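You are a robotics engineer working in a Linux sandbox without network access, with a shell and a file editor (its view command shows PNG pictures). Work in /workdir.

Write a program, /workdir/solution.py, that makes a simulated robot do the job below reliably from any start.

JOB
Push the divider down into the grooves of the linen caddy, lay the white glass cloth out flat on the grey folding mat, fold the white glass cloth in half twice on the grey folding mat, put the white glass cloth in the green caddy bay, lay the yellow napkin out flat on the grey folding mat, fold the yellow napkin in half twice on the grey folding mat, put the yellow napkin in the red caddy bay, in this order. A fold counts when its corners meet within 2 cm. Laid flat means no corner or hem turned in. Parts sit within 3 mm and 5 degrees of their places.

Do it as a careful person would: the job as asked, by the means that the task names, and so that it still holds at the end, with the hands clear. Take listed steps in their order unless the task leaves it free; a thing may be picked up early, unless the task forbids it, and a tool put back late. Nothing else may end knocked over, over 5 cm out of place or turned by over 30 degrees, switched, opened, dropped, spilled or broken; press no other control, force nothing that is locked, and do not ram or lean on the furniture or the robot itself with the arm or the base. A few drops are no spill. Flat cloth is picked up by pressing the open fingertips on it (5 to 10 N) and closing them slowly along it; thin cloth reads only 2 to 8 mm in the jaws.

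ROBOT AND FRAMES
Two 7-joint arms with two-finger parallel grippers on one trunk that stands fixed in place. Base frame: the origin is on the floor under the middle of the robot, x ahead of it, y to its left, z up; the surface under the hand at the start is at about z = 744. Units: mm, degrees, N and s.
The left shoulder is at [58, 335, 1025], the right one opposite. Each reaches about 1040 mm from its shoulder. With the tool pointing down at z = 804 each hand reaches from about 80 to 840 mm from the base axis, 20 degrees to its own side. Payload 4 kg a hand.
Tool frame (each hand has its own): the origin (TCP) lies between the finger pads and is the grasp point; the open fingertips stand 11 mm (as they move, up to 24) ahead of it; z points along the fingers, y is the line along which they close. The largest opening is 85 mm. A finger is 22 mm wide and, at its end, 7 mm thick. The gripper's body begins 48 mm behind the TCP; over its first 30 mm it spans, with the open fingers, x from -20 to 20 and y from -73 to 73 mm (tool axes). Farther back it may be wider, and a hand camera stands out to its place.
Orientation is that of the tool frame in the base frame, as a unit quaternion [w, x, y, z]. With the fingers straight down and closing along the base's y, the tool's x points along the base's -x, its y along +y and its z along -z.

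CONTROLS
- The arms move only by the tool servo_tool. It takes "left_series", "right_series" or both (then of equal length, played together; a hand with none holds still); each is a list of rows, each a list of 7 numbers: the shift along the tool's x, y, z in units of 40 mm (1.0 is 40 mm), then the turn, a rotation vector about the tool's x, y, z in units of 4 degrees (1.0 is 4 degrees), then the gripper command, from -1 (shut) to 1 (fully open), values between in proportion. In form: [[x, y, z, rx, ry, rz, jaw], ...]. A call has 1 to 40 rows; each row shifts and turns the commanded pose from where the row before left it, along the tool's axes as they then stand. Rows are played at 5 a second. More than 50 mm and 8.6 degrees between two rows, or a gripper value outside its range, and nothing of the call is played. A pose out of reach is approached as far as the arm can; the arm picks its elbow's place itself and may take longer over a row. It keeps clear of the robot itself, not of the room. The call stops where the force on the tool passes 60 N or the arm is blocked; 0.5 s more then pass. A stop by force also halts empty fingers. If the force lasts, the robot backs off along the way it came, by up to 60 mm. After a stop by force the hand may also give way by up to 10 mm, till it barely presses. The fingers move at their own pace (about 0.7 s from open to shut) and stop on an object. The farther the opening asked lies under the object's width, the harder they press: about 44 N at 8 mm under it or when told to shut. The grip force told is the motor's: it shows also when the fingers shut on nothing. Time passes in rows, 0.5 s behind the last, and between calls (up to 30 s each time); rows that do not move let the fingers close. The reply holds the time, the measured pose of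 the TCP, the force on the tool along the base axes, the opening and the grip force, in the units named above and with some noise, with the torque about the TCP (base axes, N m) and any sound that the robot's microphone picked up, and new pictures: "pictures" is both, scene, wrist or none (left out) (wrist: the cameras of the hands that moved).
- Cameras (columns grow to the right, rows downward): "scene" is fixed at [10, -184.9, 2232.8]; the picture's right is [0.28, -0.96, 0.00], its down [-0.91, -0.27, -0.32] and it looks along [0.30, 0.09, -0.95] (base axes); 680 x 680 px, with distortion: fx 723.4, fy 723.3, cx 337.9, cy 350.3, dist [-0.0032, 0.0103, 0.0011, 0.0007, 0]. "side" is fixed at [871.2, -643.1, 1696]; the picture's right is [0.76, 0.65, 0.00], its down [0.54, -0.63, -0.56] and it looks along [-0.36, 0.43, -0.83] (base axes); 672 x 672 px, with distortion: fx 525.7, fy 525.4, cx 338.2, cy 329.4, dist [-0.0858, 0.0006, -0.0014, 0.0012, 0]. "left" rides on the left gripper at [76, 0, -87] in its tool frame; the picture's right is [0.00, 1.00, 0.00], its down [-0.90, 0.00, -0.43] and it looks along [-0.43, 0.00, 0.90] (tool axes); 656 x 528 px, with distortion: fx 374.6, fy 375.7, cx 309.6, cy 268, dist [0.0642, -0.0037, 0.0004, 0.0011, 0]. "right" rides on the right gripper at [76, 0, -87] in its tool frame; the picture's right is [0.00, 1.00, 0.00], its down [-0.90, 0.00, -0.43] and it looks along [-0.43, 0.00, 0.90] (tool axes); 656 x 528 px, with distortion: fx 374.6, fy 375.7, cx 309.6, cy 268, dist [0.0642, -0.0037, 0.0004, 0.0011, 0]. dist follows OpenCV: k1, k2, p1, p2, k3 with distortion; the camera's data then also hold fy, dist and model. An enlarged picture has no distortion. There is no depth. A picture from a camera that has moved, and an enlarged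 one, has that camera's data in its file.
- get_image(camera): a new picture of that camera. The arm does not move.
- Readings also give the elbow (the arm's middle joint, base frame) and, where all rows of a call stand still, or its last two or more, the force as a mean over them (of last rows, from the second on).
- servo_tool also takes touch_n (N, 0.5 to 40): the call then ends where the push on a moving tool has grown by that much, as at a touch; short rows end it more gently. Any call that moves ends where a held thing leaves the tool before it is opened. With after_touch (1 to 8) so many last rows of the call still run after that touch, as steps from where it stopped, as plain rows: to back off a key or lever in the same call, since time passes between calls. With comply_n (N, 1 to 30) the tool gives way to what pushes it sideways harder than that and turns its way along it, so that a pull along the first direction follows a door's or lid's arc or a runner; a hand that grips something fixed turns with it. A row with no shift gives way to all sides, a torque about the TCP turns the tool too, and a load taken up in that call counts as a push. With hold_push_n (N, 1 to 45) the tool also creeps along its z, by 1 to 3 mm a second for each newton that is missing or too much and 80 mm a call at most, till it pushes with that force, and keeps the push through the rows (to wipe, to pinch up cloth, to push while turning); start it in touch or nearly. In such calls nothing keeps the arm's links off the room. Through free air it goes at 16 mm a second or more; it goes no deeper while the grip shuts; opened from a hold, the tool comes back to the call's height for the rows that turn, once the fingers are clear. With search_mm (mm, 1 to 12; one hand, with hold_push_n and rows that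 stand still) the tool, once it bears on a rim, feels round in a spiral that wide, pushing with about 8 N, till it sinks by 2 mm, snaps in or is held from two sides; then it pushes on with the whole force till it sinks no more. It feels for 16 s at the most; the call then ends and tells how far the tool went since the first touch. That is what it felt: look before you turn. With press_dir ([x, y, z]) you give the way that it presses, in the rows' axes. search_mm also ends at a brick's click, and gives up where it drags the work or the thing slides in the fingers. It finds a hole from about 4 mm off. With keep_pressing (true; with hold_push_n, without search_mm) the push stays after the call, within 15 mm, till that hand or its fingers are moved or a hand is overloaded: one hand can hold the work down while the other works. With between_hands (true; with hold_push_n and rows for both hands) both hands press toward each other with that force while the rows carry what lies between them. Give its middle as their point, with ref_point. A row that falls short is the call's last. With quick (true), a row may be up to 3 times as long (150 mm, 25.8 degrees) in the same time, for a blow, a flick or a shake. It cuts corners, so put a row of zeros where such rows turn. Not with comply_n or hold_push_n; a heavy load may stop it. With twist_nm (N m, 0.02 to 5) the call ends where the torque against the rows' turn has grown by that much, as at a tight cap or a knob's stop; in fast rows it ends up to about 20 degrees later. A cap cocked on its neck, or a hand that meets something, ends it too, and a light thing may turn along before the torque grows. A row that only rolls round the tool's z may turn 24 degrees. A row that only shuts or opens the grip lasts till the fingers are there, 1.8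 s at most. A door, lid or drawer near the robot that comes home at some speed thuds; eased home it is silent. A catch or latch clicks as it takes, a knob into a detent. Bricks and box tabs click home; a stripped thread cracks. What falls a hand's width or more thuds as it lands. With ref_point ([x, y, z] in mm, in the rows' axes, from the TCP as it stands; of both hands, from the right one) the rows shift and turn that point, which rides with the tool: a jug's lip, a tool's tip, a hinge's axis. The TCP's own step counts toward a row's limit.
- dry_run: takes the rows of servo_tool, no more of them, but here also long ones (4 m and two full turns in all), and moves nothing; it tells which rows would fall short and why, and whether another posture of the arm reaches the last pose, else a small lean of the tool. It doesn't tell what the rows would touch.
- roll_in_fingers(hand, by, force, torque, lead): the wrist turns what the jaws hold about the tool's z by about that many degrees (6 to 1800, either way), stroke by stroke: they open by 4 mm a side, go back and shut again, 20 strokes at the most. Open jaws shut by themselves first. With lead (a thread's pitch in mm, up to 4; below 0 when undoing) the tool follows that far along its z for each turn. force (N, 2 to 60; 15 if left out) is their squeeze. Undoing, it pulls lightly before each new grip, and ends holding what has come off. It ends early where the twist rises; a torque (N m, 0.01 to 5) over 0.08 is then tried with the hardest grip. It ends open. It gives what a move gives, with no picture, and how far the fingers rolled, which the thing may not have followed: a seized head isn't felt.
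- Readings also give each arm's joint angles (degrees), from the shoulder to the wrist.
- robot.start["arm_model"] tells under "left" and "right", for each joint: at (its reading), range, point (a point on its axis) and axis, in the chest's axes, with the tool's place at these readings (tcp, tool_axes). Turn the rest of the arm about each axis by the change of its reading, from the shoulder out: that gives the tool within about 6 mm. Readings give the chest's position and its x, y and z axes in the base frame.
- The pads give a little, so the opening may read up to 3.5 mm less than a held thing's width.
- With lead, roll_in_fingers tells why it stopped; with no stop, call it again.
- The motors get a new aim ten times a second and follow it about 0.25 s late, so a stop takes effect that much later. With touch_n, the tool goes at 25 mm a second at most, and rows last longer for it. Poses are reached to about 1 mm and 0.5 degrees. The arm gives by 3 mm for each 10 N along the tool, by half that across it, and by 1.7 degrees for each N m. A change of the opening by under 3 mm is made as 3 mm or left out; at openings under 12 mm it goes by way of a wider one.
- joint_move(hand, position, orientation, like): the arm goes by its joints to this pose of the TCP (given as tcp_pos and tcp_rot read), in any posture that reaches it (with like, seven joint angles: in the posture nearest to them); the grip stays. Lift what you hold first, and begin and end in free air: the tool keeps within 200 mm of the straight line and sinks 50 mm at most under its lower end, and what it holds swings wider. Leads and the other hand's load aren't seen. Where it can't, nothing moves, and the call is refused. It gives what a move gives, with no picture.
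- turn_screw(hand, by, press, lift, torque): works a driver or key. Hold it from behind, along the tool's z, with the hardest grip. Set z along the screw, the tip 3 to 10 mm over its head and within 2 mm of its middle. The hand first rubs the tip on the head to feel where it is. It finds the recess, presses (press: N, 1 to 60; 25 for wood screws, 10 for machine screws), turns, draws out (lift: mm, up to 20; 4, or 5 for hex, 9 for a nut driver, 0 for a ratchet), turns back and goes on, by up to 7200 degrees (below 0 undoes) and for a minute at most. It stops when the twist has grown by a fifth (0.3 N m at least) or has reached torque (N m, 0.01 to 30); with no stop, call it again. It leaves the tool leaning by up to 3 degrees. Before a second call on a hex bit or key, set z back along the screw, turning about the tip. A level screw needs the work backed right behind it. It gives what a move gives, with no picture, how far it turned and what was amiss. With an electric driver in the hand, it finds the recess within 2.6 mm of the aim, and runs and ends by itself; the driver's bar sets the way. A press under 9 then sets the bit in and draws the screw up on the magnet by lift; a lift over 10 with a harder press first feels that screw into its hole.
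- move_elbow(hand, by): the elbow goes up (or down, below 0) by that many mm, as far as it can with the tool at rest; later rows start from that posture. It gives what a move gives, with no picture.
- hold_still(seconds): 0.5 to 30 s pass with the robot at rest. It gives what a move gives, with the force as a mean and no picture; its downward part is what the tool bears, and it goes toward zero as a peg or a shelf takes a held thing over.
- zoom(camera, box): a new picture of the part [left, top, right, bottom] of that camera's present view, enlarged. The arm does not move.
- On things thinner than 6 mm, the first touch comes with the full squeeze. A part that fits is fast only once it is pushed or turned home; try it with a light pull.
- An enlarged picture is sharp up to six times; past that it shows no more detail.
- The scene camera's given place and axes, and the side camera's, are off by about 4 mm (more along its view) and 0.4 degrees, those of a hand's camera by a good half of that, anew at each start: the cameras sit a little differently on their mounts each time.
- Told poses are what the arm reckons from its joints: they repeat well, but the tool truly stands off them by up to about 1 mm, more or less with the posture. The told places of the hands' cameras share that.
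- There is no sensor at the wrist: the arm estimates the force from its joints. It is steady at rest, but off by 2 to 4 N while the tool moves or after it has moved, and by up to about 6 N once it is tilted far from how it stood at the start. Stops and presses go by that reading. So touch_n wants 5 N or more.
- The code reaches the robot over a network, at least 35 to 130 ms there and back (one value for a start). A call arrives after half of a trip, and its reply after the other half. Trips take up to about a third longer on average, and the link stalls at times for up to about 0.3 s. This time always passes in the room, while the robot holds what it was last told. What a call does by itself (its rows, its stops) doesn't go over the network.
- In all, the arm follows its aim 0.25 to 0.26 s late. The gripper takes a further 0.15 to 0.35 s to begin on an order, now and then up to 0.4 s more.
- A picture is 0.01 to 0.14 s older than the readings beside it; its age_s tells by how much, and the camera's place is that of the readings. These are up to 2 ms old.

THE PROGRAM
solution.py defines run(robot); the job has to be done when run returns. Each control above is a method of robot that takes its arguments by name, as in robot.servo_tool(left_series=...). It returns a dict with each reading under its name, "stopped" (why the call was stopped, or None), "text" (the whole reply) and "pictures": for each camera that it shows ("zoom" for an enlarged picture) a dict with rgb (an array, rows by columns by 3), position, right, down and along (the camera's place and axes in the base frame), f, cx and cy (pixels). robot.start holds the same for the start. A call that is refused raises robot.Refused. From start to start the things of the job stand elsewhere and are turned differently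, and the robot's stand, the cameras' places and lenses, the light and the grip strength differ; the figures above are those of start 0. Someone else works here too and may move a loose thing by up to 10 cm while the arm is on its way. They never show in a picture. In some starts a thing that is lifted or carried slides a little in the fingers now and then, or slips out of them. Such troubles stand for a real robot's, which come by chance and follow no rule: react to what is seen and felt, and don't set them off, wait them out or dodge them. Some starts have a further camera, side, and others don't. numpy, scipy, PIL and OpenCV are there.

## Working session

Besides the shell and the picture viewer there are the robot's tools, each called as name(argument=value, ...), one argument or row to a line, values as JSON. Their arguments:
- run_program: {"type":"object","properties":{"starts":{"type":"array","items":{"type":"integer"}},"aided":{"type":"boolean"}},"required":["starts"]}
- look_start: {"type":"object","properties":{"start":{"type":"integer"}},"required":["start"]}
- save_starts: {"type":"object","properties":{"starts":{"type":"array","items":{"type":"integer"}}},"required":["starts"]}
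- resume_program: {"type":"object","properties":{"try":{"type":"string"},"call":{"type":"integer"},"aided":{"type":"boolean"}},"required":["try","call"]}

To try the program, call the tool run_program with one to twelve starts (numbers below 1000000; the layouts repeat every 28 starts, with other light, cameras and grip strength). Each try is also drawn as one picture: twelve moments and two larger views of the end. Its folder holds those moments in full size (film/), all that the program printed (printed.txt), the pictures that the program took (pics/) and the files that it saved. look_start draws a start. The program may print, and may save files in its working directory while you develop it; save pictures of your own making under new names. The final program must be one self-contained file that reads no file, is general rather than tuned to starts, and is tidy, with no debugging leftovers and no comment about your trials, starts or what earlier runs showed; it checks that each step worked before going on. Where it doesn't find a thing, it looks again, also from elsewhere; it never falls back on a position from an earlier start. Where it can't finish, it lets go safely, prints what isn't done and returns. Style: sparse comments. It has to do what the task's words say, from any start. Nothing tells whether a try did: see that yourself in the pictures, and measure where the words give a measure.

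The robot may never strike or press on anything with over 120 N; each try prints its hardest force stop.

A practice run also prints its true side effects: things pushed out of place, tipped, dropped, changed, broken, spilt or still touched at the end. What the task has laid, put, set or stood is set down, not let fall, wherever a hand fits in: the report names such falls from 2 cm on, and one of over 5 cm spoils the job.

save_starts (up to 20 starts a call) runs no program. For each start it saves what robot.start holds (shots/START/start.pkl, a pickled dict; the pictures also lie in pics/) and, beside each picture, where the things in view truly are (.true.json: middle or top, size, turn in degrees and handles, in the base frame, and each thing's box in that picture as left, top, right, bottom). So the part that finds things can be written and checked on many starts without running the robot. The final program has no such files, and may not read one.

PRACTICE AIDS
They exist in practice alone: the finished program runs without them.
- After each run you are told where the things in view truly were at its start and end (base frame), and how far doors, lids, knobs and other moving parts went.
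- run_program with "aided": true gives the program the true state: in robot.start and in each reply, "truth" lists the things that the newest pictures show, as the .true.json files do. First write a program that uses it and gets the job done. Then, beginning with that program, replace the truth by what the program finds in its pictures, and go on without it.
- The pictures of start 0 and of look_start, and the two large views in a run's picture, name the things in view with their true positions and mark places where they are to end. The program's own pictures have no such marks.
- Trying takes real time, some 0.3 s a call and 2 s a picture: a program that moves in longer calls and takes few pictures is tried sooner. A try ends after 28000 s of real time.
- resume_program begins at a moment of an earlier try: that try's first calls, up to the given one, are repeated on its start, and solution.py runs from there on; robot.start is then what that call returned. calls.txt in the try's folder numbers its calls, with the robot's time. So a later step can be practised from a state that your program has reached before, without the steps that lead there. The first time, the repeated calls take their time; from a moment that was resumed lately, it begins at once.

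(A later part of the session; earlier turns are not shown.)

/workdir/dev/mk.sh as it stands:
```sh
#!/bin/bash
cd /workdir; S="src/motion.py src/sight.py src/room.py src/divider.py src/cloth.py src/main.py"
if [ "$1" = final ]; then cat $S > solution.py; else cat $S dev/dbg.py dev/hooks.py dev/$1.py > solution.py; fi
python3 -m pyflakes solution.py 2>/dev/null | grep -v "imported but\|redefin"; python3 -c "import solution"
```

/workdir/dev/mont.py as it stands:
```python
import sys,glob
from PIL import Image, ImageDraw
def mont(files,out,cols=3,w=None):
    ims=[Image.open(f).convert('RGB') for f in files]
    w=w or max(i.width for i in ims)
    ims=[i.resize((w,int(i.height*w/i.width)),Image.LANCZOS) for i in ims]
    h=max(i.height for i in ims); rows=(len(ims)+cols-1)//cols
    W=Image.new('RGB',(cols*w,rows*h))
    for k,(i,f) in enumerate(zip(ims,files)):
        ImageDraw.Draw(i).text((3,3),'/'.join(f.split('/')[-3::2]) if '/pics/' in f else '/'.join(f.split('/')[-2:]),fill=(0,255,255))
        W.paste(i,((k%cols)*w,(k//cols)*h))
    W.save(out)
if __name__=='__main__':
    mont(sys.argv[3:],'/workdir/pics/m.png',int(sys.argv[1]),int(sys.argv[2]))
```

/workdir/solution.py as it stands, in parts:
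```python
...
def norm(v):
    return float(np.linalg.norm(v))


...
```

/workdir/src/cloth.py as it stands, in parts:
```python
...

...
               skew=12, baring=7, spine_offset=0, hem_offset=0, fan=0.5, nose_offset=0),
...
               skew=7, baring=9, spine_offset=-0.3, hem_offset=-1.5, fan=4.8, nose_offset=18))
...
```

run_program(
  starts=[394,395,397,399,401,403,404,407,409,411,415,418],
)

```text
start 394: the program ran to its end; ended at 703 s after 289 calls; force stops 0; side effects: none; picture: runs/064_start394/film.png
truly, at the start (base frame, mm): linen caddy middle [530.0, -530.0, 761.0], turned -96.0 degrees; divider middle [734.0, -129.0, 781.0], turned -87.0 degrees; white glass cloth middle [439.0, 223.0, 741.0], its own corners [[291.0, 407.0, 741.0], [298.0, 46.0, 744.0], [579.0, 44.0, 748.0], [570.0, 405.0, 741.0]], 100% lying open; grey folding mat top [485.0, -145.0, 744.0], turned -90.0 degrees; green caddy bay top [430.0, -520.0, 747.0], turned -96.0 degrees; yellow napkin middle [729.0, 182.0, 741.0], its own corners [[582.0, 348.0, 741.0], [564.0, 46.0, 745.0], [867.0, 23.0, 741.0], [884.0, 325.0, 742.0]], 100% lying open; red caddy bay top [629.0, -540.0, 747.0], turned -96.0 degrees; slotted rest middle [734.0, -129.0, 752.0], turned -87.0 degrees; leaflet middle [864.0, -420.0, 873.0], turned -90.0 degrees
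truly, at the end (base frame, mm): linen caddy middle [530.0, -528.0, 761.0], turned -96.0 degrees; divider middle [531.0, -527.0, 781.0], turned -96.0 degrees; white glass cloth middle [430.0, -517.0, 751.0], its own corners [[359.0, -429.0, 752.0], [374.0, -433.0, 748.0], [374.0, -431.0, 750.0], [371.0, -426.0, 751.0]], 27% lying open; grey folding mat top [485.0, -145.0, 744.0], turned -90.0 degrees; green caddy bay top [431.0, -519.0, 747.0], turned -96.0 degrees; yellow napkin middle [631.0, -544.0, 751.0], its own corners [[546.0, -466.0, 748.0], [566.0, -489.0, 748.0], [567.0, -474.0, 748.0], [553.0, -476.0, 748.0]], 28% lying open; red caddy bay top [630.0, -538.0, 747.0], turned -96.0 degrees; leaflet middle [864.0, -420.0, 873.0], turned -90.0 degrees
Not done properly: the yellow napkin is in its bay, but its corners don't seem to meet.

start 395: the program ran to its end; ended at 581 s after 235 calls; force stops 0; side effects: none; picture: runs/064_start395/film.png
truly, at the start (base frame, mm): linen caddy middle [620.0, -468.0, 761.0], turned 78.0 degrees; divider middle [817.0, -36.0, 781.0], turned -87.0 degrees; white glass cloth middle [540.0, 294.0, 741.0], its own corners [[382.0, 471.0, 741.0], [408.0, 111.0, 747.0], [688.0, 123.0, 746.0], [662.0, 483.0, 741.0]], 100% lying open; grey folding mat top [585.0, -95.0, 744.0], turned -90.0 degrees; green caddy bay top [718.0, -489.0, 747.0], turned 78.0 degrees; yellow napkin middle [787.0, 273.0, 741.0], its own corners [[588.0, 372.0, 741.0], [686.0, 86.0, 746.0], [975.0, 178.0, 741.0], [877.0, 464.0, 742.0]], 100% lying open; red caddy bay top [522.0, -448.0, 747.0], turned 78.0 degrees
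truly, at the end (base frame, mm): linen caddy middle [620.0, -467.0, 761.0], turned 78.0 degrees; divider middle [620.0, -466.0, 781.0], turned -102.0 degrees; white glass cloth middle [718.0, -490.0, 752.0], its own corners [[659.0, -394.0, 752.0], [685.0, -398.0, 748.0], [678.0, -392.0, 750.0], [676.0, -388.0, 751.0]], 27% lying open; grey folding mat top [585.0, -95.0, 744.0], turned -90.0 degrees; green caddy bay top [718.0, -488.0, 747.0], turned 78.0 degrees; yellow napkin middle [606.0, -101.0, 745.0], its own corners [[461.0, 56.0, 746.0], [450.0, -240.0, 750.0], [746.0, -252.0, 745.0], [741.0, 27.0, 744.0]], 100% lying open; red caddy bay top [522.0, -446.0, 747.0], turned 78.0 degrees
Not done properly: the white glass cloth is in its bay, but its corners don't seem to meet.
Stopped: the yellow napkin won't lie flat. Not done: the yellow napkin.

start 397: the program ran to its end; ended at 501 s after 203 calls; force stops 0; side effects: none; picture: runs/064_start397/film.png
truly, at the start (base frame, mm): linen caddy middle [632.0, -492.0, 761.0], turned -97.0 degrees; divider middle [831.0, -66.0, 781.0], turned -92.0 degrees; white glass cloth middle [527.0, 323.0, 741.0], its own corners [[378.0, 507.0, 741.0], [387.0, 146.0, 741.0], [667.0, 144.0, 742.0], [657.0, 506.0, 741.0]], 100% lying open; grey folding mat top [585.0, -95.0, 744.0], turned -90.0 degrees; green caddy bay top [533.0, -479.0, 747.0], turned -97.0 degrees; yellow napkin middle [749.0, 239.0, 741.0], its own corners [[602.0, 406.0, 741.0], [584.0, 105.0, 746.0], [886.0, 79.0, 741.0], [905.0, 381.0, 742.0]], 100% lying open; red caddy bay top [731.0, -505.0, 747.0], turned -97.0 degrees
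truly, at the end (base frame, mm): linen caddy middle [631.0, -488.0, 761.0], turned -97.0 degrees; divider middle [631.0, -488.0, 781.0], turned -97.0 degrees; white glass cloth middle [535.0, -474.0, 751.0], its own corners [[468.0, -378.0, 748.0], [482.0, -386.0, 748.0], [483.0, -384.0, 750.0], [488.0, -378.0, 751.0]], 27% lying open; grey folding mat top [585.0, -95.0, 744.0], turned -90.0 degrees; green caddy bay top [532.0, -476.0, 747.0], turned -97.0 degrees; yellow napkin middle [732.0, -502.0, 750.0], its own corners [[656.0, -426.0, 749.0], [667.0, -430.0, 748.0], [666.0, -428.0, 748.0], [666.0, -424.0, 750.0]], 27% lying open; red caddy bay top [730.0, -501.0, 747.0], turned -97.0 degrees; leaflet middle [964.0, -370.0, 873.0], turned -90.0 degrees

start 399: the program ran to its end; ended at 535 s after 214 calls; force stops 0; side effects: none; picture: runs/064_start399/film.png
truly, at the start (base frame, mm): linen caddy middle [581.0, -443.0, 761.0], turned -95.0 degrees; divider middle [755.0, -75.0, 781.0], turned -82.0 degrees; white glass cloth middle [482.0, 376.0, 741.0], its own corners [[370.0, 585.0, 741.0], [312.0, 229.0, 734.0], [585.0, 174.0, 743.0], [644.0, 531.0, 741.0]], 100% lying open; grey folding mat top [535.0, -45.0, 744.0], turned -90.0 degrees; green caddy bay top [482.0, -435.0, 747.0], turned -95.0 degrees; yellow napkin middle [728.0, 317.0, 740.0], its own corners [[605.0, 502.0, 741.0], [547.0, 205.0, 741.0], [844.0, 140.0, 741.0], [902.0, 437.0, 742.0]], 100% lying open; red caddy bay top [681.0, -452.0, 747.0], turned -95.0 degrees; slotted rest middle [755.0, -75.0, 752.0], turned -82.0 degrees
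truly, at the end (base frame, mm): linen caddy middle [582.0, -441.0, 761.0], turned -95.0 degrees; divider middle [582.0, -440.0, 781.0], turned -95.0 degrees; white glass cloth middle [483.0, -431.0, 751.0], its own corners [[416.0, -343.0, 751.0], [426.0, -346.0, 748.0], [427.0, -343.0, 750.0], [429.0, -339.0, 751.0]], 27% lying open; grey folding mat top [535.0, -45.0, 744.0], turned -90.0 degrees; green caddy bay top [482.0, -432.0, 747.0], turned -95.0 degrees; yellow napkin middle [682.0, -449.0, 751.0], its own corners [[608.0, -378.0, 752.0], [613.0, -380.0, 748.0], [616.0, -379.0, 748.0], [613.0, -374.0, 752.0]], 25% lying open; red caddy bay top [681.0, -449.0, 747.0], turned -95.0 degrees; leaflet middle [914.0, -352.0, 873.0], turned -89.0 degrees

start 401: the program ran to its end; ended at 562 s after 233 calls; force stops 0; side effects: none; picture: runs/064_start401/film.png
truly, at the start (base frame, mm): linen caddy middle [516.0, -378.0, 761.0], turned -87.0 degrees; divider middle [706.0, -34.0, 781.0], turned -92.0 degrees; white glass cloth middle [408.0, 357.0, 741.0], its own corners [[255.0, 530.0, 720.0], [281.0, 171.0, 741.0], [560.0, 188.0, 747.0], [526.0, 548.0, 741.0]], 100% lying open; grey folding mat top [485.0, 5.0, 744.0], turned -90.0 degrees; green caddy bay top [416.0, -383.0, 747.0], turned -87.0 degrees; yellow napkin middle [656.0, 383.0, 741.0], its own corners [[463.0, 492.0, 741.0], [545.0, 201.0, 745.0], [839.0, 278.0, 741.0], [756.0, 569.0, 742.0]], 100% lying open; red caddy bay top [616.0, -372.0, 747.0], turned -87.0 degrees; slotted rest middle [706.0, -34.0, 752.0], turned -92.0 degrees; leaflet middle [857.0, -288.0, 873.0], turned -92.0 degrees
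truly, at the end (base frame, mm): linen caddy middle [516.0, -375.0, 761.0], turned -87.0 degrees; divider middle [516.0, -374.0, 781.0], turned -87.0 degrees; white glass cloth middle [417.0, -383.0, 751.0], its own corners [[339.0, -302.0, 751.0], [350.0, -305.0, 748.0], [353.0, -303.0, 749.0], [352.0, -297.0, 751.0]], 28% lying open; grey folding mat top [485.0, 5.0, 744.0], turned -90.0 degrees; green caddy bay top [416.0, -380.0, 747.0], turned -87.0 degrees; yellow napkin middle [620.0, -369.0, 750.0], its own corners [[534.0, -307.0, 749.0], [539.0, -311.0, 748.0], [541.0, -310.0, 748.0], [542.0, -303.0, 748.0]], 26% lying open; red caddy bay top [616.0, -370.0, 747.0], turned -87.0 degrees; leaflet middle [857.0, -288.0, 873.0], turned -92.0 degrees; slotted rest middle [706.0, -34.0, 752.0], turned -93.0 degrees

start 403: the program ran to its end; ended at 499 s after 200 calls; force stops 0; side effects: none; picture: runs/064_start403/film.png
truly, at the start (base frame, mm): linen caddy middle [528.0, -486.0, 761.0], turned -80.0 degrees; divider middle [715.0, -19.0, 781.0], turned -75.0 degrees; white glass cloth middle [453.0, 321.0, 741.0], its own corners [[297.0, 499.0, 741.0], [320.0, 139.0, 741.0], [600.0, 148.0, 741.0], [576.0, 509.0, 741.0]], 100% lying open; grey folding mat top [485.0, -95.0, 744.0], turned -90.0 degrees; green caddy bay top [429.0, -503.0, 747.0], turned -80.0 degrees; yellow napkin middle [661.0, 326.0, 740.0], its own corners [[515.0, 493.0, 741.0], [495.0, 192.0, 741.0], [798.0, 166.0, 741.0], [817.0, 468.0, 742.0]], 100% lying open; red caddy bay top [626.0, -469.0, 747.0], turned -80.0 degrees; slotted rest middle [715.0, -19.0, 752.0], turned -75.0 degrees; leaflet middle [864.0, -378.0, 873.0], turned -91.0 degrees
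truly, at the end (base frame, mm): linen caddy middle [526.0, -483.0, 761.0], turned -80.0 degrees; divider middle [525.0, -482.0, 781.0], turned -80.0 degrees; white glass cloth middle [425.0, -498.0, 751.0], its own corners [[334.0, -434.0, 752.0], [347.0, -432.0, 748.0], [347.0, -429.0, 749.0], [345.0, -425.0, 751.0]], 27% lying open; grey folding mat top [485.0, -95.0, 744.0], turned -90.0 degrees; green caddy bay top [427.0, -500.0, 747.0], turned -80.0 degrees; yellow napkin middle [624.0, -463.0, 750.0], its own corners [[525.0, -436.0, 747.0], [539.0, -404.0, 748.0], [545.0, -403.0, 749.0], [541.0, -402.0, 749.0]], 28% lying open; red caddy bay top [624.0, -465.0, 747.0], turned -80.0 degrees; leaflet middle [864.0, -378.0, 873.0], turned -91.0 degrees

start 404: the program ran to its end; ended at 542 s after 219 calls; force stops 0; side effects: none; picture: runs/064_start404/film.png
truly, at the start (base frame, mm): linen caddy middle [592.0, -418.0, 761.0], turned -91.0 degrees; divider middle [741.0, -45.0, 781.0], turned -90.0 degrees; white glass cloth middle [478.0, 343.0, 741.0], its own corners [[307.0, 504.0, 732.0], [364.0, 149.0, 745.0], [642.0, 185.0, 743.0], [582.0, 542.0, 741.0]], 100% lying open; grey folding mat top [535.0, -45.0, 744.0], turned -90.0 degrees; green caddy bay top [492.0, -417.0, 747.0], turned -91.0 degrees; yellow napkin middle [744.0, 315.0, 741.0], its own corners [[668.0, 523.0, 741.0], [542.0, 248.0, 741.0], [815.0, 116.0, 741.0], [941.0, 391.0, 742.0]], 100% lying open; red caddy bay top [692.0, -419.0, 747.0], turned -91.0 degrees; slotted rest middle [741.0, -45.0, 752.0], turned -90.0 degrees
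truly, at the end (base frame, mm): linen caddy middle [591.0, -414.0, 761.0], turned -91.0 degrees; divider middle [590.0, -413.0, 781.0], turned -91.0 degrees; white glass cloth middle [494.0, -413.0, 752.0], its own corners [[420.0, -334.0, 750.0], [434.0, -328.0, 748.0], [435.0, -326.0, 749.0], [442.0, -320.0, 752.0]], 26% lying open; grey folding mat top [535.0, -45.0, 744.0], turned -90.0 degrees; green caddy bay top [491.0, -413.0, 747.0], turned -91.0 degrees; yellow napkin middle [691.0, -410.0, 751.0], its own corners [[605.0, -346.0, 750.0], [616.0, -347.0, 748.0], [618.0, -346.0, 748.0], [615.0, -341.0, 749.0]], 26% lying open; red caddy bay top [691.0, -416.0, 747.0], turned -91.0 degrees; leaflet middle [912.0, -310.0, 873.0], turned -91.0 degrees

start 407: the program ran to its end; ended at 354 s after 148 calls; force stops 0; side effects: none; picture: runs/064_start407/film.png
truly, at the start (base frame, mm): linen caddy middle [539.0, -430.0, 761.0], turned -94.0 degrees; divider middle [716.0, -49.0, 781.0], turned -82.0 degrees; white glass cloth middle [408.0, 311.0, 741.0], its own corners [[276.0, 507.0, 741.0], [258.0, 147.0, 726.0], [532.0, 120.0, 745.0], [554.0, 481.0, 742.0]], 100% lying open; grey folding mat top [485.0, -45.0, 744.0], turned -90.0 degrees; green caddy bay top [440.0, -423.0, 747.0], turned -94.0 degrees; yellow napkin middle [679.0, 338.0, 740.0], its own corners [[506.0, 477.0, 741.0], [539.0, 177.0, 741.0], [842.0, 204.0, 741.0], [808.0, 505.0, 742.0]], 100% lying open; red caddy bay top [639.0, -436.0, 747.0], turned -94.0 degrees; leaflet middle [864.0, -320.0, 873.0], turned -90.0 degrees; slotted rest middle [716.0, -49.0, 752.0], turned -82.0 degrees
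truly, at the end (base frame, mm): linen caddy middle [539.0, -428.0, 761.0], turned -94.0 degrees; divider middle [539.0, -427.0, 781.0], turned -94.0 degrees; white glass cloth middle [472.0, -62.0, 746.0], its own corners [[336.0, 121.0, 745.0], [341.0, -229.0, 745.0], [593.0, -243.0, 747.0], [599.0, 111.0, 745.0]], 98% lying open; grey folding mat top [485.0, -45.0, 744.0], turned -90.0 degrees; green caddy bay top [440.0, -421.0, 747.0], turned -94.0 degrees; yellow napkin middle [679.0, 338.0, 740.0], its own corners [[506.0, 477.0, 741.0], [539.0, 177.0, 741.0], [842.0, 204.0, 741.0], [808.0, 505.0, 742.0]], 100% lying open; red caddy bay top [639.0, -434.0, 747.0], turned -94.0 degrees
Stopped: the white glass cloth won't lie flat. Not done: the white glass cloth, the yellow napkin.

start 409: the program ran to its end; ended at 388 s after 150 calls; force stops 0; side effects: none; picture: runs/064_start409/film.png
truly, at the start (base frame, mm): linen caddy middle [628.0, -486.0, 761.0], turned -94.0 degrees; divider middle [805.0, -118.0, 781.0], turned -93.0 degrees; white glass cloth middle [517.0, 288.0, 741.0], its own corners [[378.0, 479.0, 741.0], [368.0, 118.0, 738.0], [648.0, 102.0, 748.0], [657.0, 463.0, 741.0]], 100% lying open; grey folding mat top [585.0, -95.0, 744.0], turned -90.0 degrees; green caddy bay top [528.0, -479.0, 747.0], turned -94.0 degrees; yellow napkin middle [790.0, 289.0, 740.0], its own corners [[708.0, 495.0, 741.0], [590.0, 216.0, 741.0], [867.0, 92.0, 741.0], [985.0, 371.0, 742.0]], 100% lying open; red caddy bay top [727.0, -494.0, 747.0], turned -94.0 degrees
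truly, at the end (base frame, mm): linen caddy middle [627.0, -485.0, 761.0], turned -94.0 degrees; divider middle [627.0, -484.0, 781.0], turned -94.0 degrees; white glass cloth middle [553.0, -106.0, 749.0], its own corners [[429.0, 39.0, 745.0], [435.0, -228.0, 745.0], [675.0, -282.0, 748.0], [652.0, 14.0, 747.0]], 84% lying open; grey folding mat top [585.0, -95.0, 744.0], turned -90.0 degrees; green caddy bay top [528.0, -477.0, 747.0], turned -94.0 degrees; yellow napkin middle [790.0, 289.0, 740.0], its own corners [[708.0, 495.0, 741.0], [590.0, 216.0, 741.0], [867.0, 92.0, 741.0], [985.0, 371.0, 742.0]], 100% lying open; red caddy bay top [727.0, -492.0, 747.0], turned -94.0 degrees
Stopped: the white glass cloth won't lie flat. Not done: the white glass cloth, the yellow napkin.

start 411: the program ran to its end; ended at 525 s after 207 calls; force stops 0; side effects: none; picture: runs/064_start411/film.png
truly, at the start (base frame, mm): linen caddy middle [573.0, -439.0, 761.0], turned -93.0 degrees; divider middle [757.0, 10.0, 781.0], turned -94.0 degrees; white glass cloth middle [486.0, 327.0, 741.0], its own corners [[359.0, 527.0, 741.0], [326.0, 168.0, 740.0], [604.0, 133.0, 746.0], [637.0, 493.0, 742.0]], 100% lying open; grey folding mat top [535.0, -45.0, 744.0], turned -90.0 degrees; green caddy bay top [473.0, -434.0, 747.0], turned -93.0 degrees; yellow napkin middle [740.0, 369.0, 740.0], its own corners [[613.0, 551.0, 741.0], [561.0, 253.0, 741.0], [859.0, 195.0, 741.0], [911.0, 493.0, 742.0]], 100% lying open; red caddy bay top [673.0, -443.0, 747.0], turned -93.0 degrees; slotted rest middle [757.0, 10.0, 752.0], turned -94.0 degrees
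truly, at the end (base frame, mm): linen caddy middle [573.0, -437.0, 761.0], turned -93.0 degrees; divider middle [573.0, -436.0, 781.0], turned -93.0 degrees; white glass cloth middle [472.0, -436.0, 752.0], its own corners [[402.0, -351.0, 753.0], [411.0, -355.0, 748.0], [411.0, -349.0, 750.0], [415.0, -345.0, 751.0]], 26% lying open; grey folding mat top [535.0, -45.0, 744.0], turned -90.0 degrees; green caddy bay top [473.0, -433.0, 747.0], turned -93.0 degrees; yellow napkin middle [678.0, -436.0, 751.0], its own corners [[600.0, -367.0, 752.0], [606.0, -369.0, 748.0], [608.0, -368.0, 748.0], [605.0, -362.0, 749.0]], 26% lying open; red caddy bay top [673.0, -442.0, 747.0], turned -93.0 degrees; leaflet middle [909.0, -306.0, 873.0], turned -91.0 degrees

start 415: the program ran to its end; ended at 614 s after 252 calls; force stops 0; side effects: none; picture: runs/064_start415/film.png
truly, at the start (base frame, mm): linen caddy middle [556.0, -523.0, 761.0], turned -177.0 degrees; divider middle [714.0, -54.0, 781.0], turned -95.0 degrees; white glass cloth middle [438.0, 310.0, 741.0], its own corners [[258.0, 462.0, 735.0], [334.0, 110.0, 747.0], [610.0, 161.0, 742.0], [532.0, 514.0, 741.0]], 100% lying open; grey folding mat top [485.0, -95.0, 744.0], turned -90.0 degrees; green caddy bay top [551.0, -424.0, 747.0], turned -177.0 degrees; yellow napkin middle [673.0, 278.0, 740.0], its own corners [[517.0, 436.0, 741.0], [516.0, 134.0, 741.0], [819.0, 127.0, 741.0], [820.0, 429.0, 742.0]], 100% lying open; red caddy bay top [561.0, -623.0, 747.0], turned -177.0 degrees; slotted rest middle [714.0, -54.0, 752.0], turned -95.0 degrees
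truly, at the end (base frame, mm): linen caddy middle [559.0, -539.0, 761.0], turned -177.0 degrees; divider middle [560.0, -538.0, 781.0], turned -177.0 degrees; white glass cloth middle [556.0, -428.0, 751.0], its own corners [[484.0, -348.0, 757.0], [485.0, -352.0, 748.0], [486.0, -348.0, 749.0], [498.0, -348.0, 757.0]], 26% lying open; grey folding mat top [485.0, -95.0, 744.0], turned -90.0 degrees; green caddy bay top [554.0, -439.0, 747.0], turned -177.0 degrees; yellow napkin middle [502.0, -103.0, 746.0], its own corners [[350.0, 53.0, 745.0], [352.0, -244.0, 745.0], [648.0, -225.0, 745.0], [643.0, 33.0, 745.0]], 97% lying open; red caddy bay top [565.0, -639.0, 747.0], turned -177.0 degrees
Stopped: the yellow napkin won't lie flat. Not done: the yellow napkin.

start 418: the program ran to its end; ended at 528 s after 214 calls; force stops 0; side effects: none; picture: runs/064_start418/film.png
truly, at the start (base frame, mm): linen caddy middle [575.0, -459.0, 761.0], turned -99.0 degrees; divider middle [752.0, 35.0, 781.0], turned -90.0 degrees; white glass cloth middle [492.0, 352.0, 741.0], its own corners [[362.0, 550.0, 741.0], [335.0, 190.0, 741.0], [613.0, 160.0, 748.0], [640.0, 520.0, 741.0]], 100% lying open; grey folding mat top [535.0, -45.0, 744.0], turned -90.0 degrees; green caddy bay top [476.0, -444.0, 747.0], turned -99.0 degrees; yellow napkin middle [729.0, 324.0, 740.0], its own corners [[577.0, 486.0, 741.0], [568.0, 184.0, 741.0], [872.0, 169.0, 741.0], [880.0, 471.0, 742.0]], 100% lying open; red caddy bay top [673.0, -474.0, 747.0], turned -99.0 degrees
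truly, at the end (base frame, mm): linen caddy middle [576.0, -457.0, 761.0], turned -98.0 degrees; divider middle [576.0, -456.0, 781.0], turned -98.0 degrees; white glass cloth middle [479.0, -442.0, 752.0], its own corners [[416.0, -351.0, 752.0], [427.0, -355.0, 748.0], [427.0, -353.0, 750.0], [424.0, -347.0, 751.0]], 27% lying open; grey folding mat top [535.0, -45.0, 744.0], turned -90.0 degrees; green caddy bay top [477.0, -442.0, 747.0], turned -98.0 degrees; yellow napkin middle [676.0, -471.0, 750.0], its own corners [[596.0, -394.0, 751.0], [609.0, -396.0, 748.0], [617.0, -397.0, 749.0], [615.0, -393.0, 749.0]], 27% lying open; red caddy bay top [675.0, -471.0, 747.0], turned -98.0 degrees; leaflet middle [914.0, -320.0, 873.0], turned -90.0 degrees
```

```bash
cd /workdir; cp solution.py dev/solution_064.py; python3 - <<'E'
import numpy as np
D={394:([[359,-429,752],[374,-433,748],[374,-431,750],[371,-426,751]],[[546,-466,748],[566,-489,748],[567,-474,748],[553,-476,748]]),
395:([[659,-394,752],[685,-398,748],[678,-392,750],[676,-388,751]],None),
397:([[468,-378,748],[482,-386,748],[483,-384,750],[488,-378,751]],[[656,-426,749],[667,-430,748],[666,-428,748],[666,-424,750]]),
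399:([[416,-343,751],[426,-346,748],[427,-343,750],[429,-339,751]],[[608,-378,752],[613,-380,748],[616,-379,748],[613,-374,752]]),
401:([[339,-302,751],[350,-305,748],[353,-303,749],[352,-297,751]],[[534,-307,749],[539,-311,748],[541,-310,748],[542,-303,748]]),
403:([[334,-434,752],[347,-432,748],[347,-429,749],[345,-425,751]],[[525,-436,747],[539,-404,748],[545,-403,749],[541,-402,749]]),
404:([[420,-334,750],[434,-328,748],[435,-326,749],[442,-320,752]],[[605,-346,750],[616,-347,748],[618,-346,748],[615,-341,749]]),
411:([[402,-351,753],[411,-355,748],[411,-349,750],[415,-345,751]],[[600,-367,752],[606,-369,748],[608,-368,748],[605,-362,749]]),
415:([[484,-348,757],[485,-352,748],[486,-348,749],[498,-348,757]],None),
418:([[416,-351,752],[427,-355,748],[427,-353,750],[424,-347,751]],[[596,-394,751],[609,-396,748],[617,-397,749],[615,-393,749]])}
for k,v in D.items(): print(k,[None if C is None else round(max(np.linalg.norm(np.subtract(p,q)) for p in C for q in C),1) for C in v])
E
for n in 395 407 409 415; do echo $n; ls runs/064_start$n/pics | grep png | tail -9 | tr '\n' ' '; echo; done
```

```text
394 [np.float64(16.0), np.float64(30.5)]
395 [np.float64(26.6), None]
397 [np.float64(20.2), np.float64(11.7)]
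399 [np.float64(13.6), np.float64(9.0)]
401 [np.float64(14.2), np.float64(9.0)]
403 [np.float64(14.2), np.float64(38.6)]
404 [np.float64(26.2), np.float64(13.2)]
411 [np.float64(14.5), np.float64(9.0)]
415 [np.float64(16.3), None]
418 [np.float64(12.4), np.float64(21.3)]
395
216_right.png 228_right.png 230_left.png 231_left.png 232_left.png 239_left.png 256_right.png 274_right.png 275_right.png 
407
063_left.png 071_left.png 091_right.png 111_right.png 123_right.png 144_right.png 153_left.png 162_left.png 180_right.png 
409
128_right.png 129_right.png 130_right.png 139_right.png 141_right.png 142_right.png 160_right.png 161_right.png 182_right.png 
415
195_right.png 207_right.png 234_right.png 240_right.png 249_left.png 257_left.png 275_right.png 292_right.png 293_right.png 
```

View /workdir/runs/064_start399/film.png

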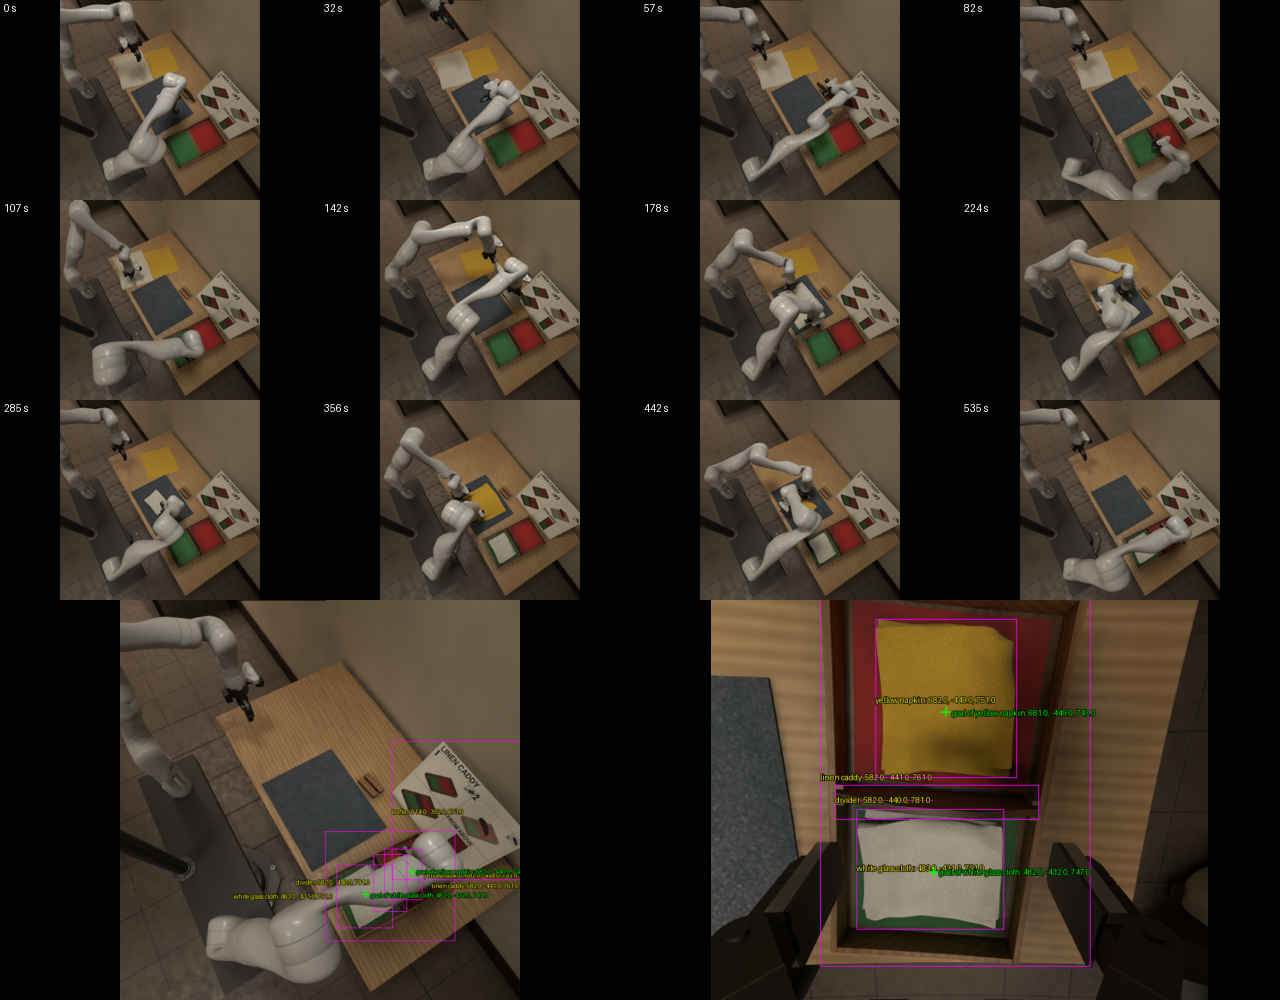

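```bash
cd /workdir; for n in 394 395 397 399 401 403 404 407 409 411 415 418; do echo -n "$n: "; ls runs/064_start$n/pics | grep png | grep -v "^000" | head -16 | sed 's/.png//;s/_right/r/;s/_left/L/' | tr '\n' ' '; echo; done; python3 dev/mont.py 2 600 runs/064_start395/pics/275_right.png runs/064_start407/pics/180_right.png runs/064_start409/pics/182_right.png runs/064_start415/pics/293_right.png; grep -il "thud\|left the tool" runs/064_start*/*.txt
```

```text
394: 005L 005r 006r 008r 009r 013L 016r 017r 027r 048L 050L 057L 076r 096r 109r 130r 
395: 005L 005r 006r 008r 009r 013L 016r 017r 028r 047r 049r 062r 063r 065r 076r 078r 
397: 005L 005r 006r 008r 009r 013L 016r 017r 028r 049L 050L 057L 078r 098r 111r 132r 
399: 005L 005r 006r 008r 009r 013L 016r 017r 027r 049L 050L 057L 078r 098r 111r 134r 
401: 005L 005r 006r 008r 009r 013L 016r 017r 027r 049L 050L 063L 071L 091r 110r 123r 
403: 005L 005r 006r 008r 009r 013L 016r 017r 027r 048L 049L 071r 091r 103r 124r 126r 
404: 005L 005r 006r 008r 009r 013L 016r 017r 027r 048L 061L 082r 102r 115r 138r 139r 
407: 005L 005r 006r 008r 009r 013L 016r 017r 028r 048L 050L 063L 071L 091r 111r 123r 
409: 005L 005r 006r 008r 009r 013L 016r 017r 026r 027r 041r 042r 044r 054r 073L 075L 
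411: 005L 005r 006r 008r 009r 013L 016r 017r 027r 049L 050L 057L 078r 098r 111r 132r 
415: 005L 005r 006r 008r 009r 013L 016r 017r 027r 049L 050L 063L 084r 103r 116r 137r 
418: 005L 005r 006r 008r 009r 013L 016r 017r 027r 049L 050L 057L 078r 098r 111r 132r 
```

View /workdir/pics/m.png

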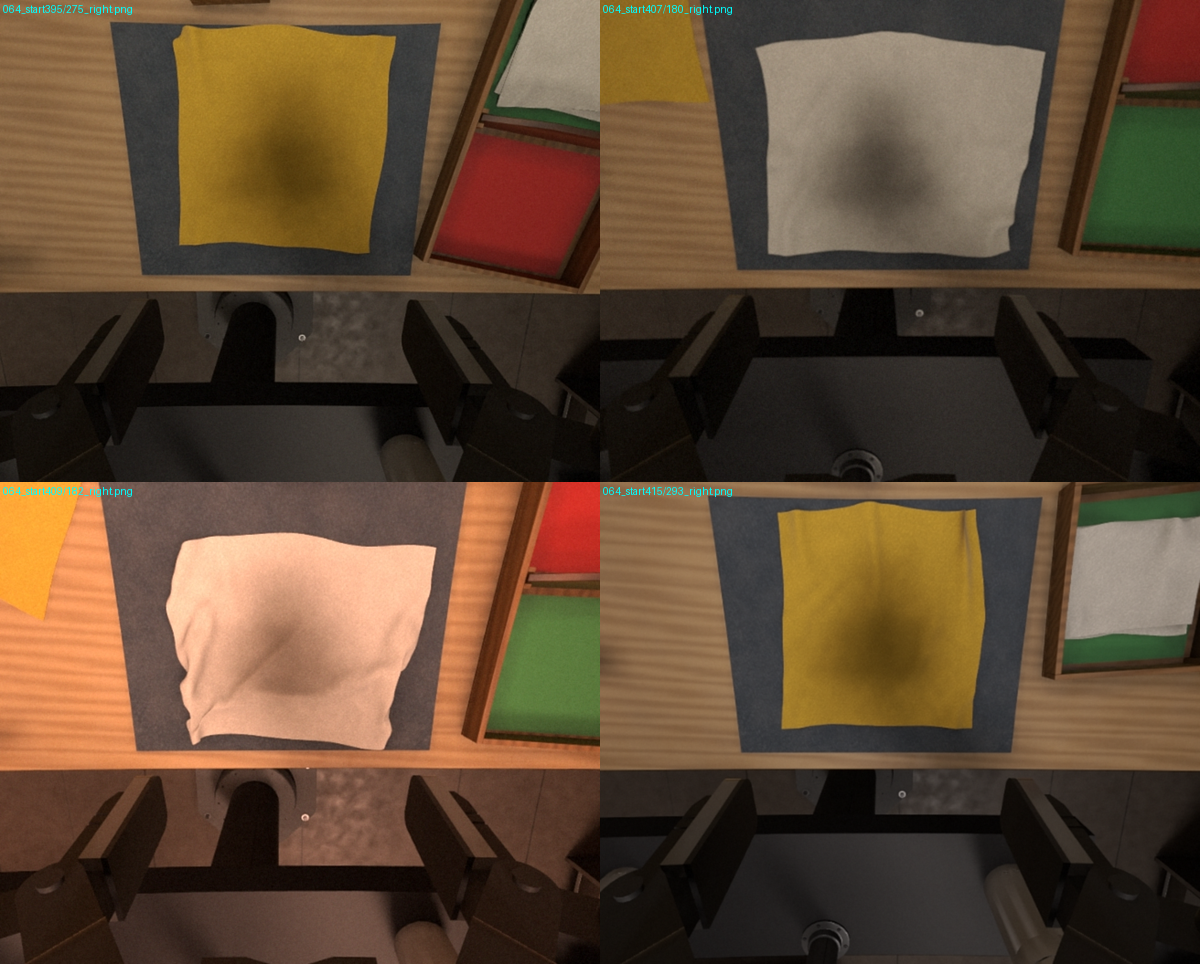

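```bash
cd /workdir; python3 dev/mont.py 3 440 runs/064_start395/pics/028_right.png runs/064_start395/pics/047_right.png runs/064_start395/pics/049_right.png runs/064_start409/pics/026_right.png runs/064_start409/pics/027_right.png runs/064_start409/pics/042_right.png
sed -i 's/deadline=340/deadline=1200/; s/deadline=575/deadline=2400/' src/cloth.py; dev/mk.sh final; diff dev/solution_064.py solution.py; grep -n "open(\|truth\|pickle\|#" solution.py | head
```

```text
958c958
< LINEN = (Linen("the white glass cloth", "white", 280, 360, "green", deadline=340, cover=0.957,
---
> LINEN = (Linen("the white glass cloth", "white", 280, 360, "green", deadline=1200, cover=0.957,
960c960
<          Linen("the yellow napkin", "yellow", 302, 299, "red", deadline=575, cover=0.93,
---
>          Linen("the yellow napkin", "yellow", 302, 299, "red", deadline=2400, cover=0.93,
```

View /workdir/pics/m.png

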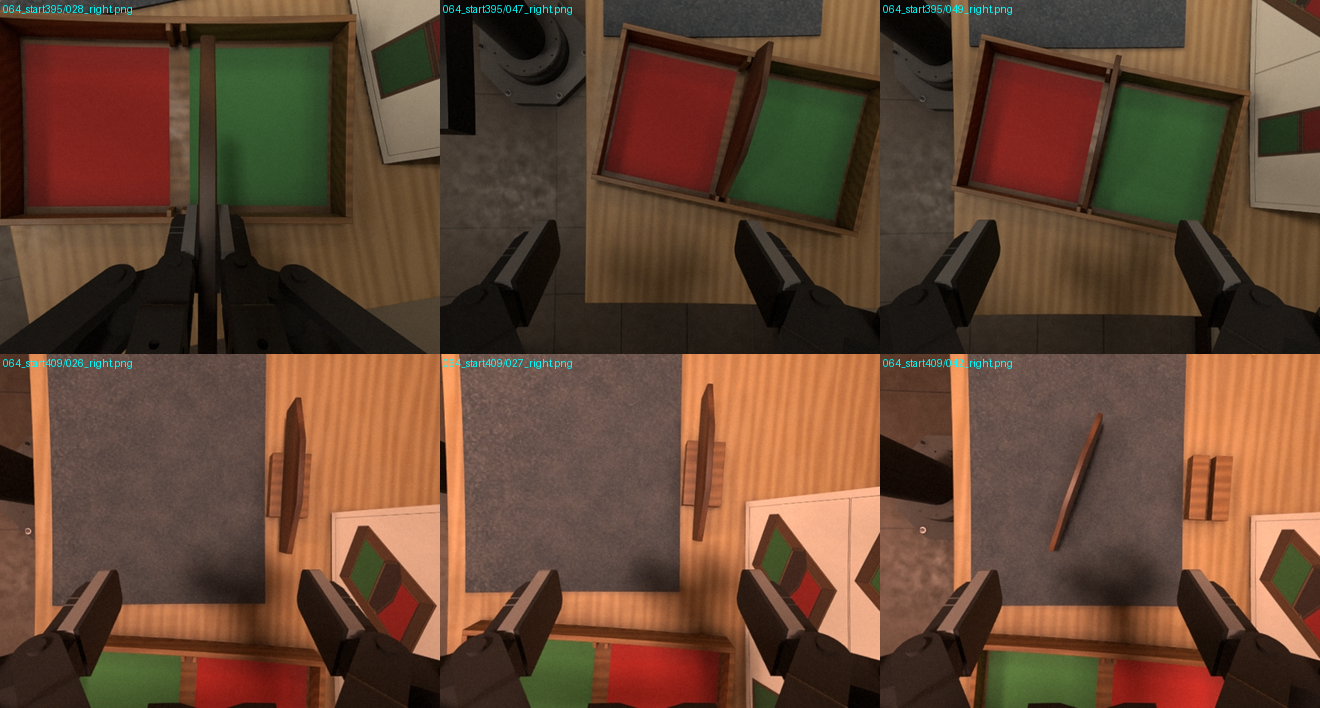

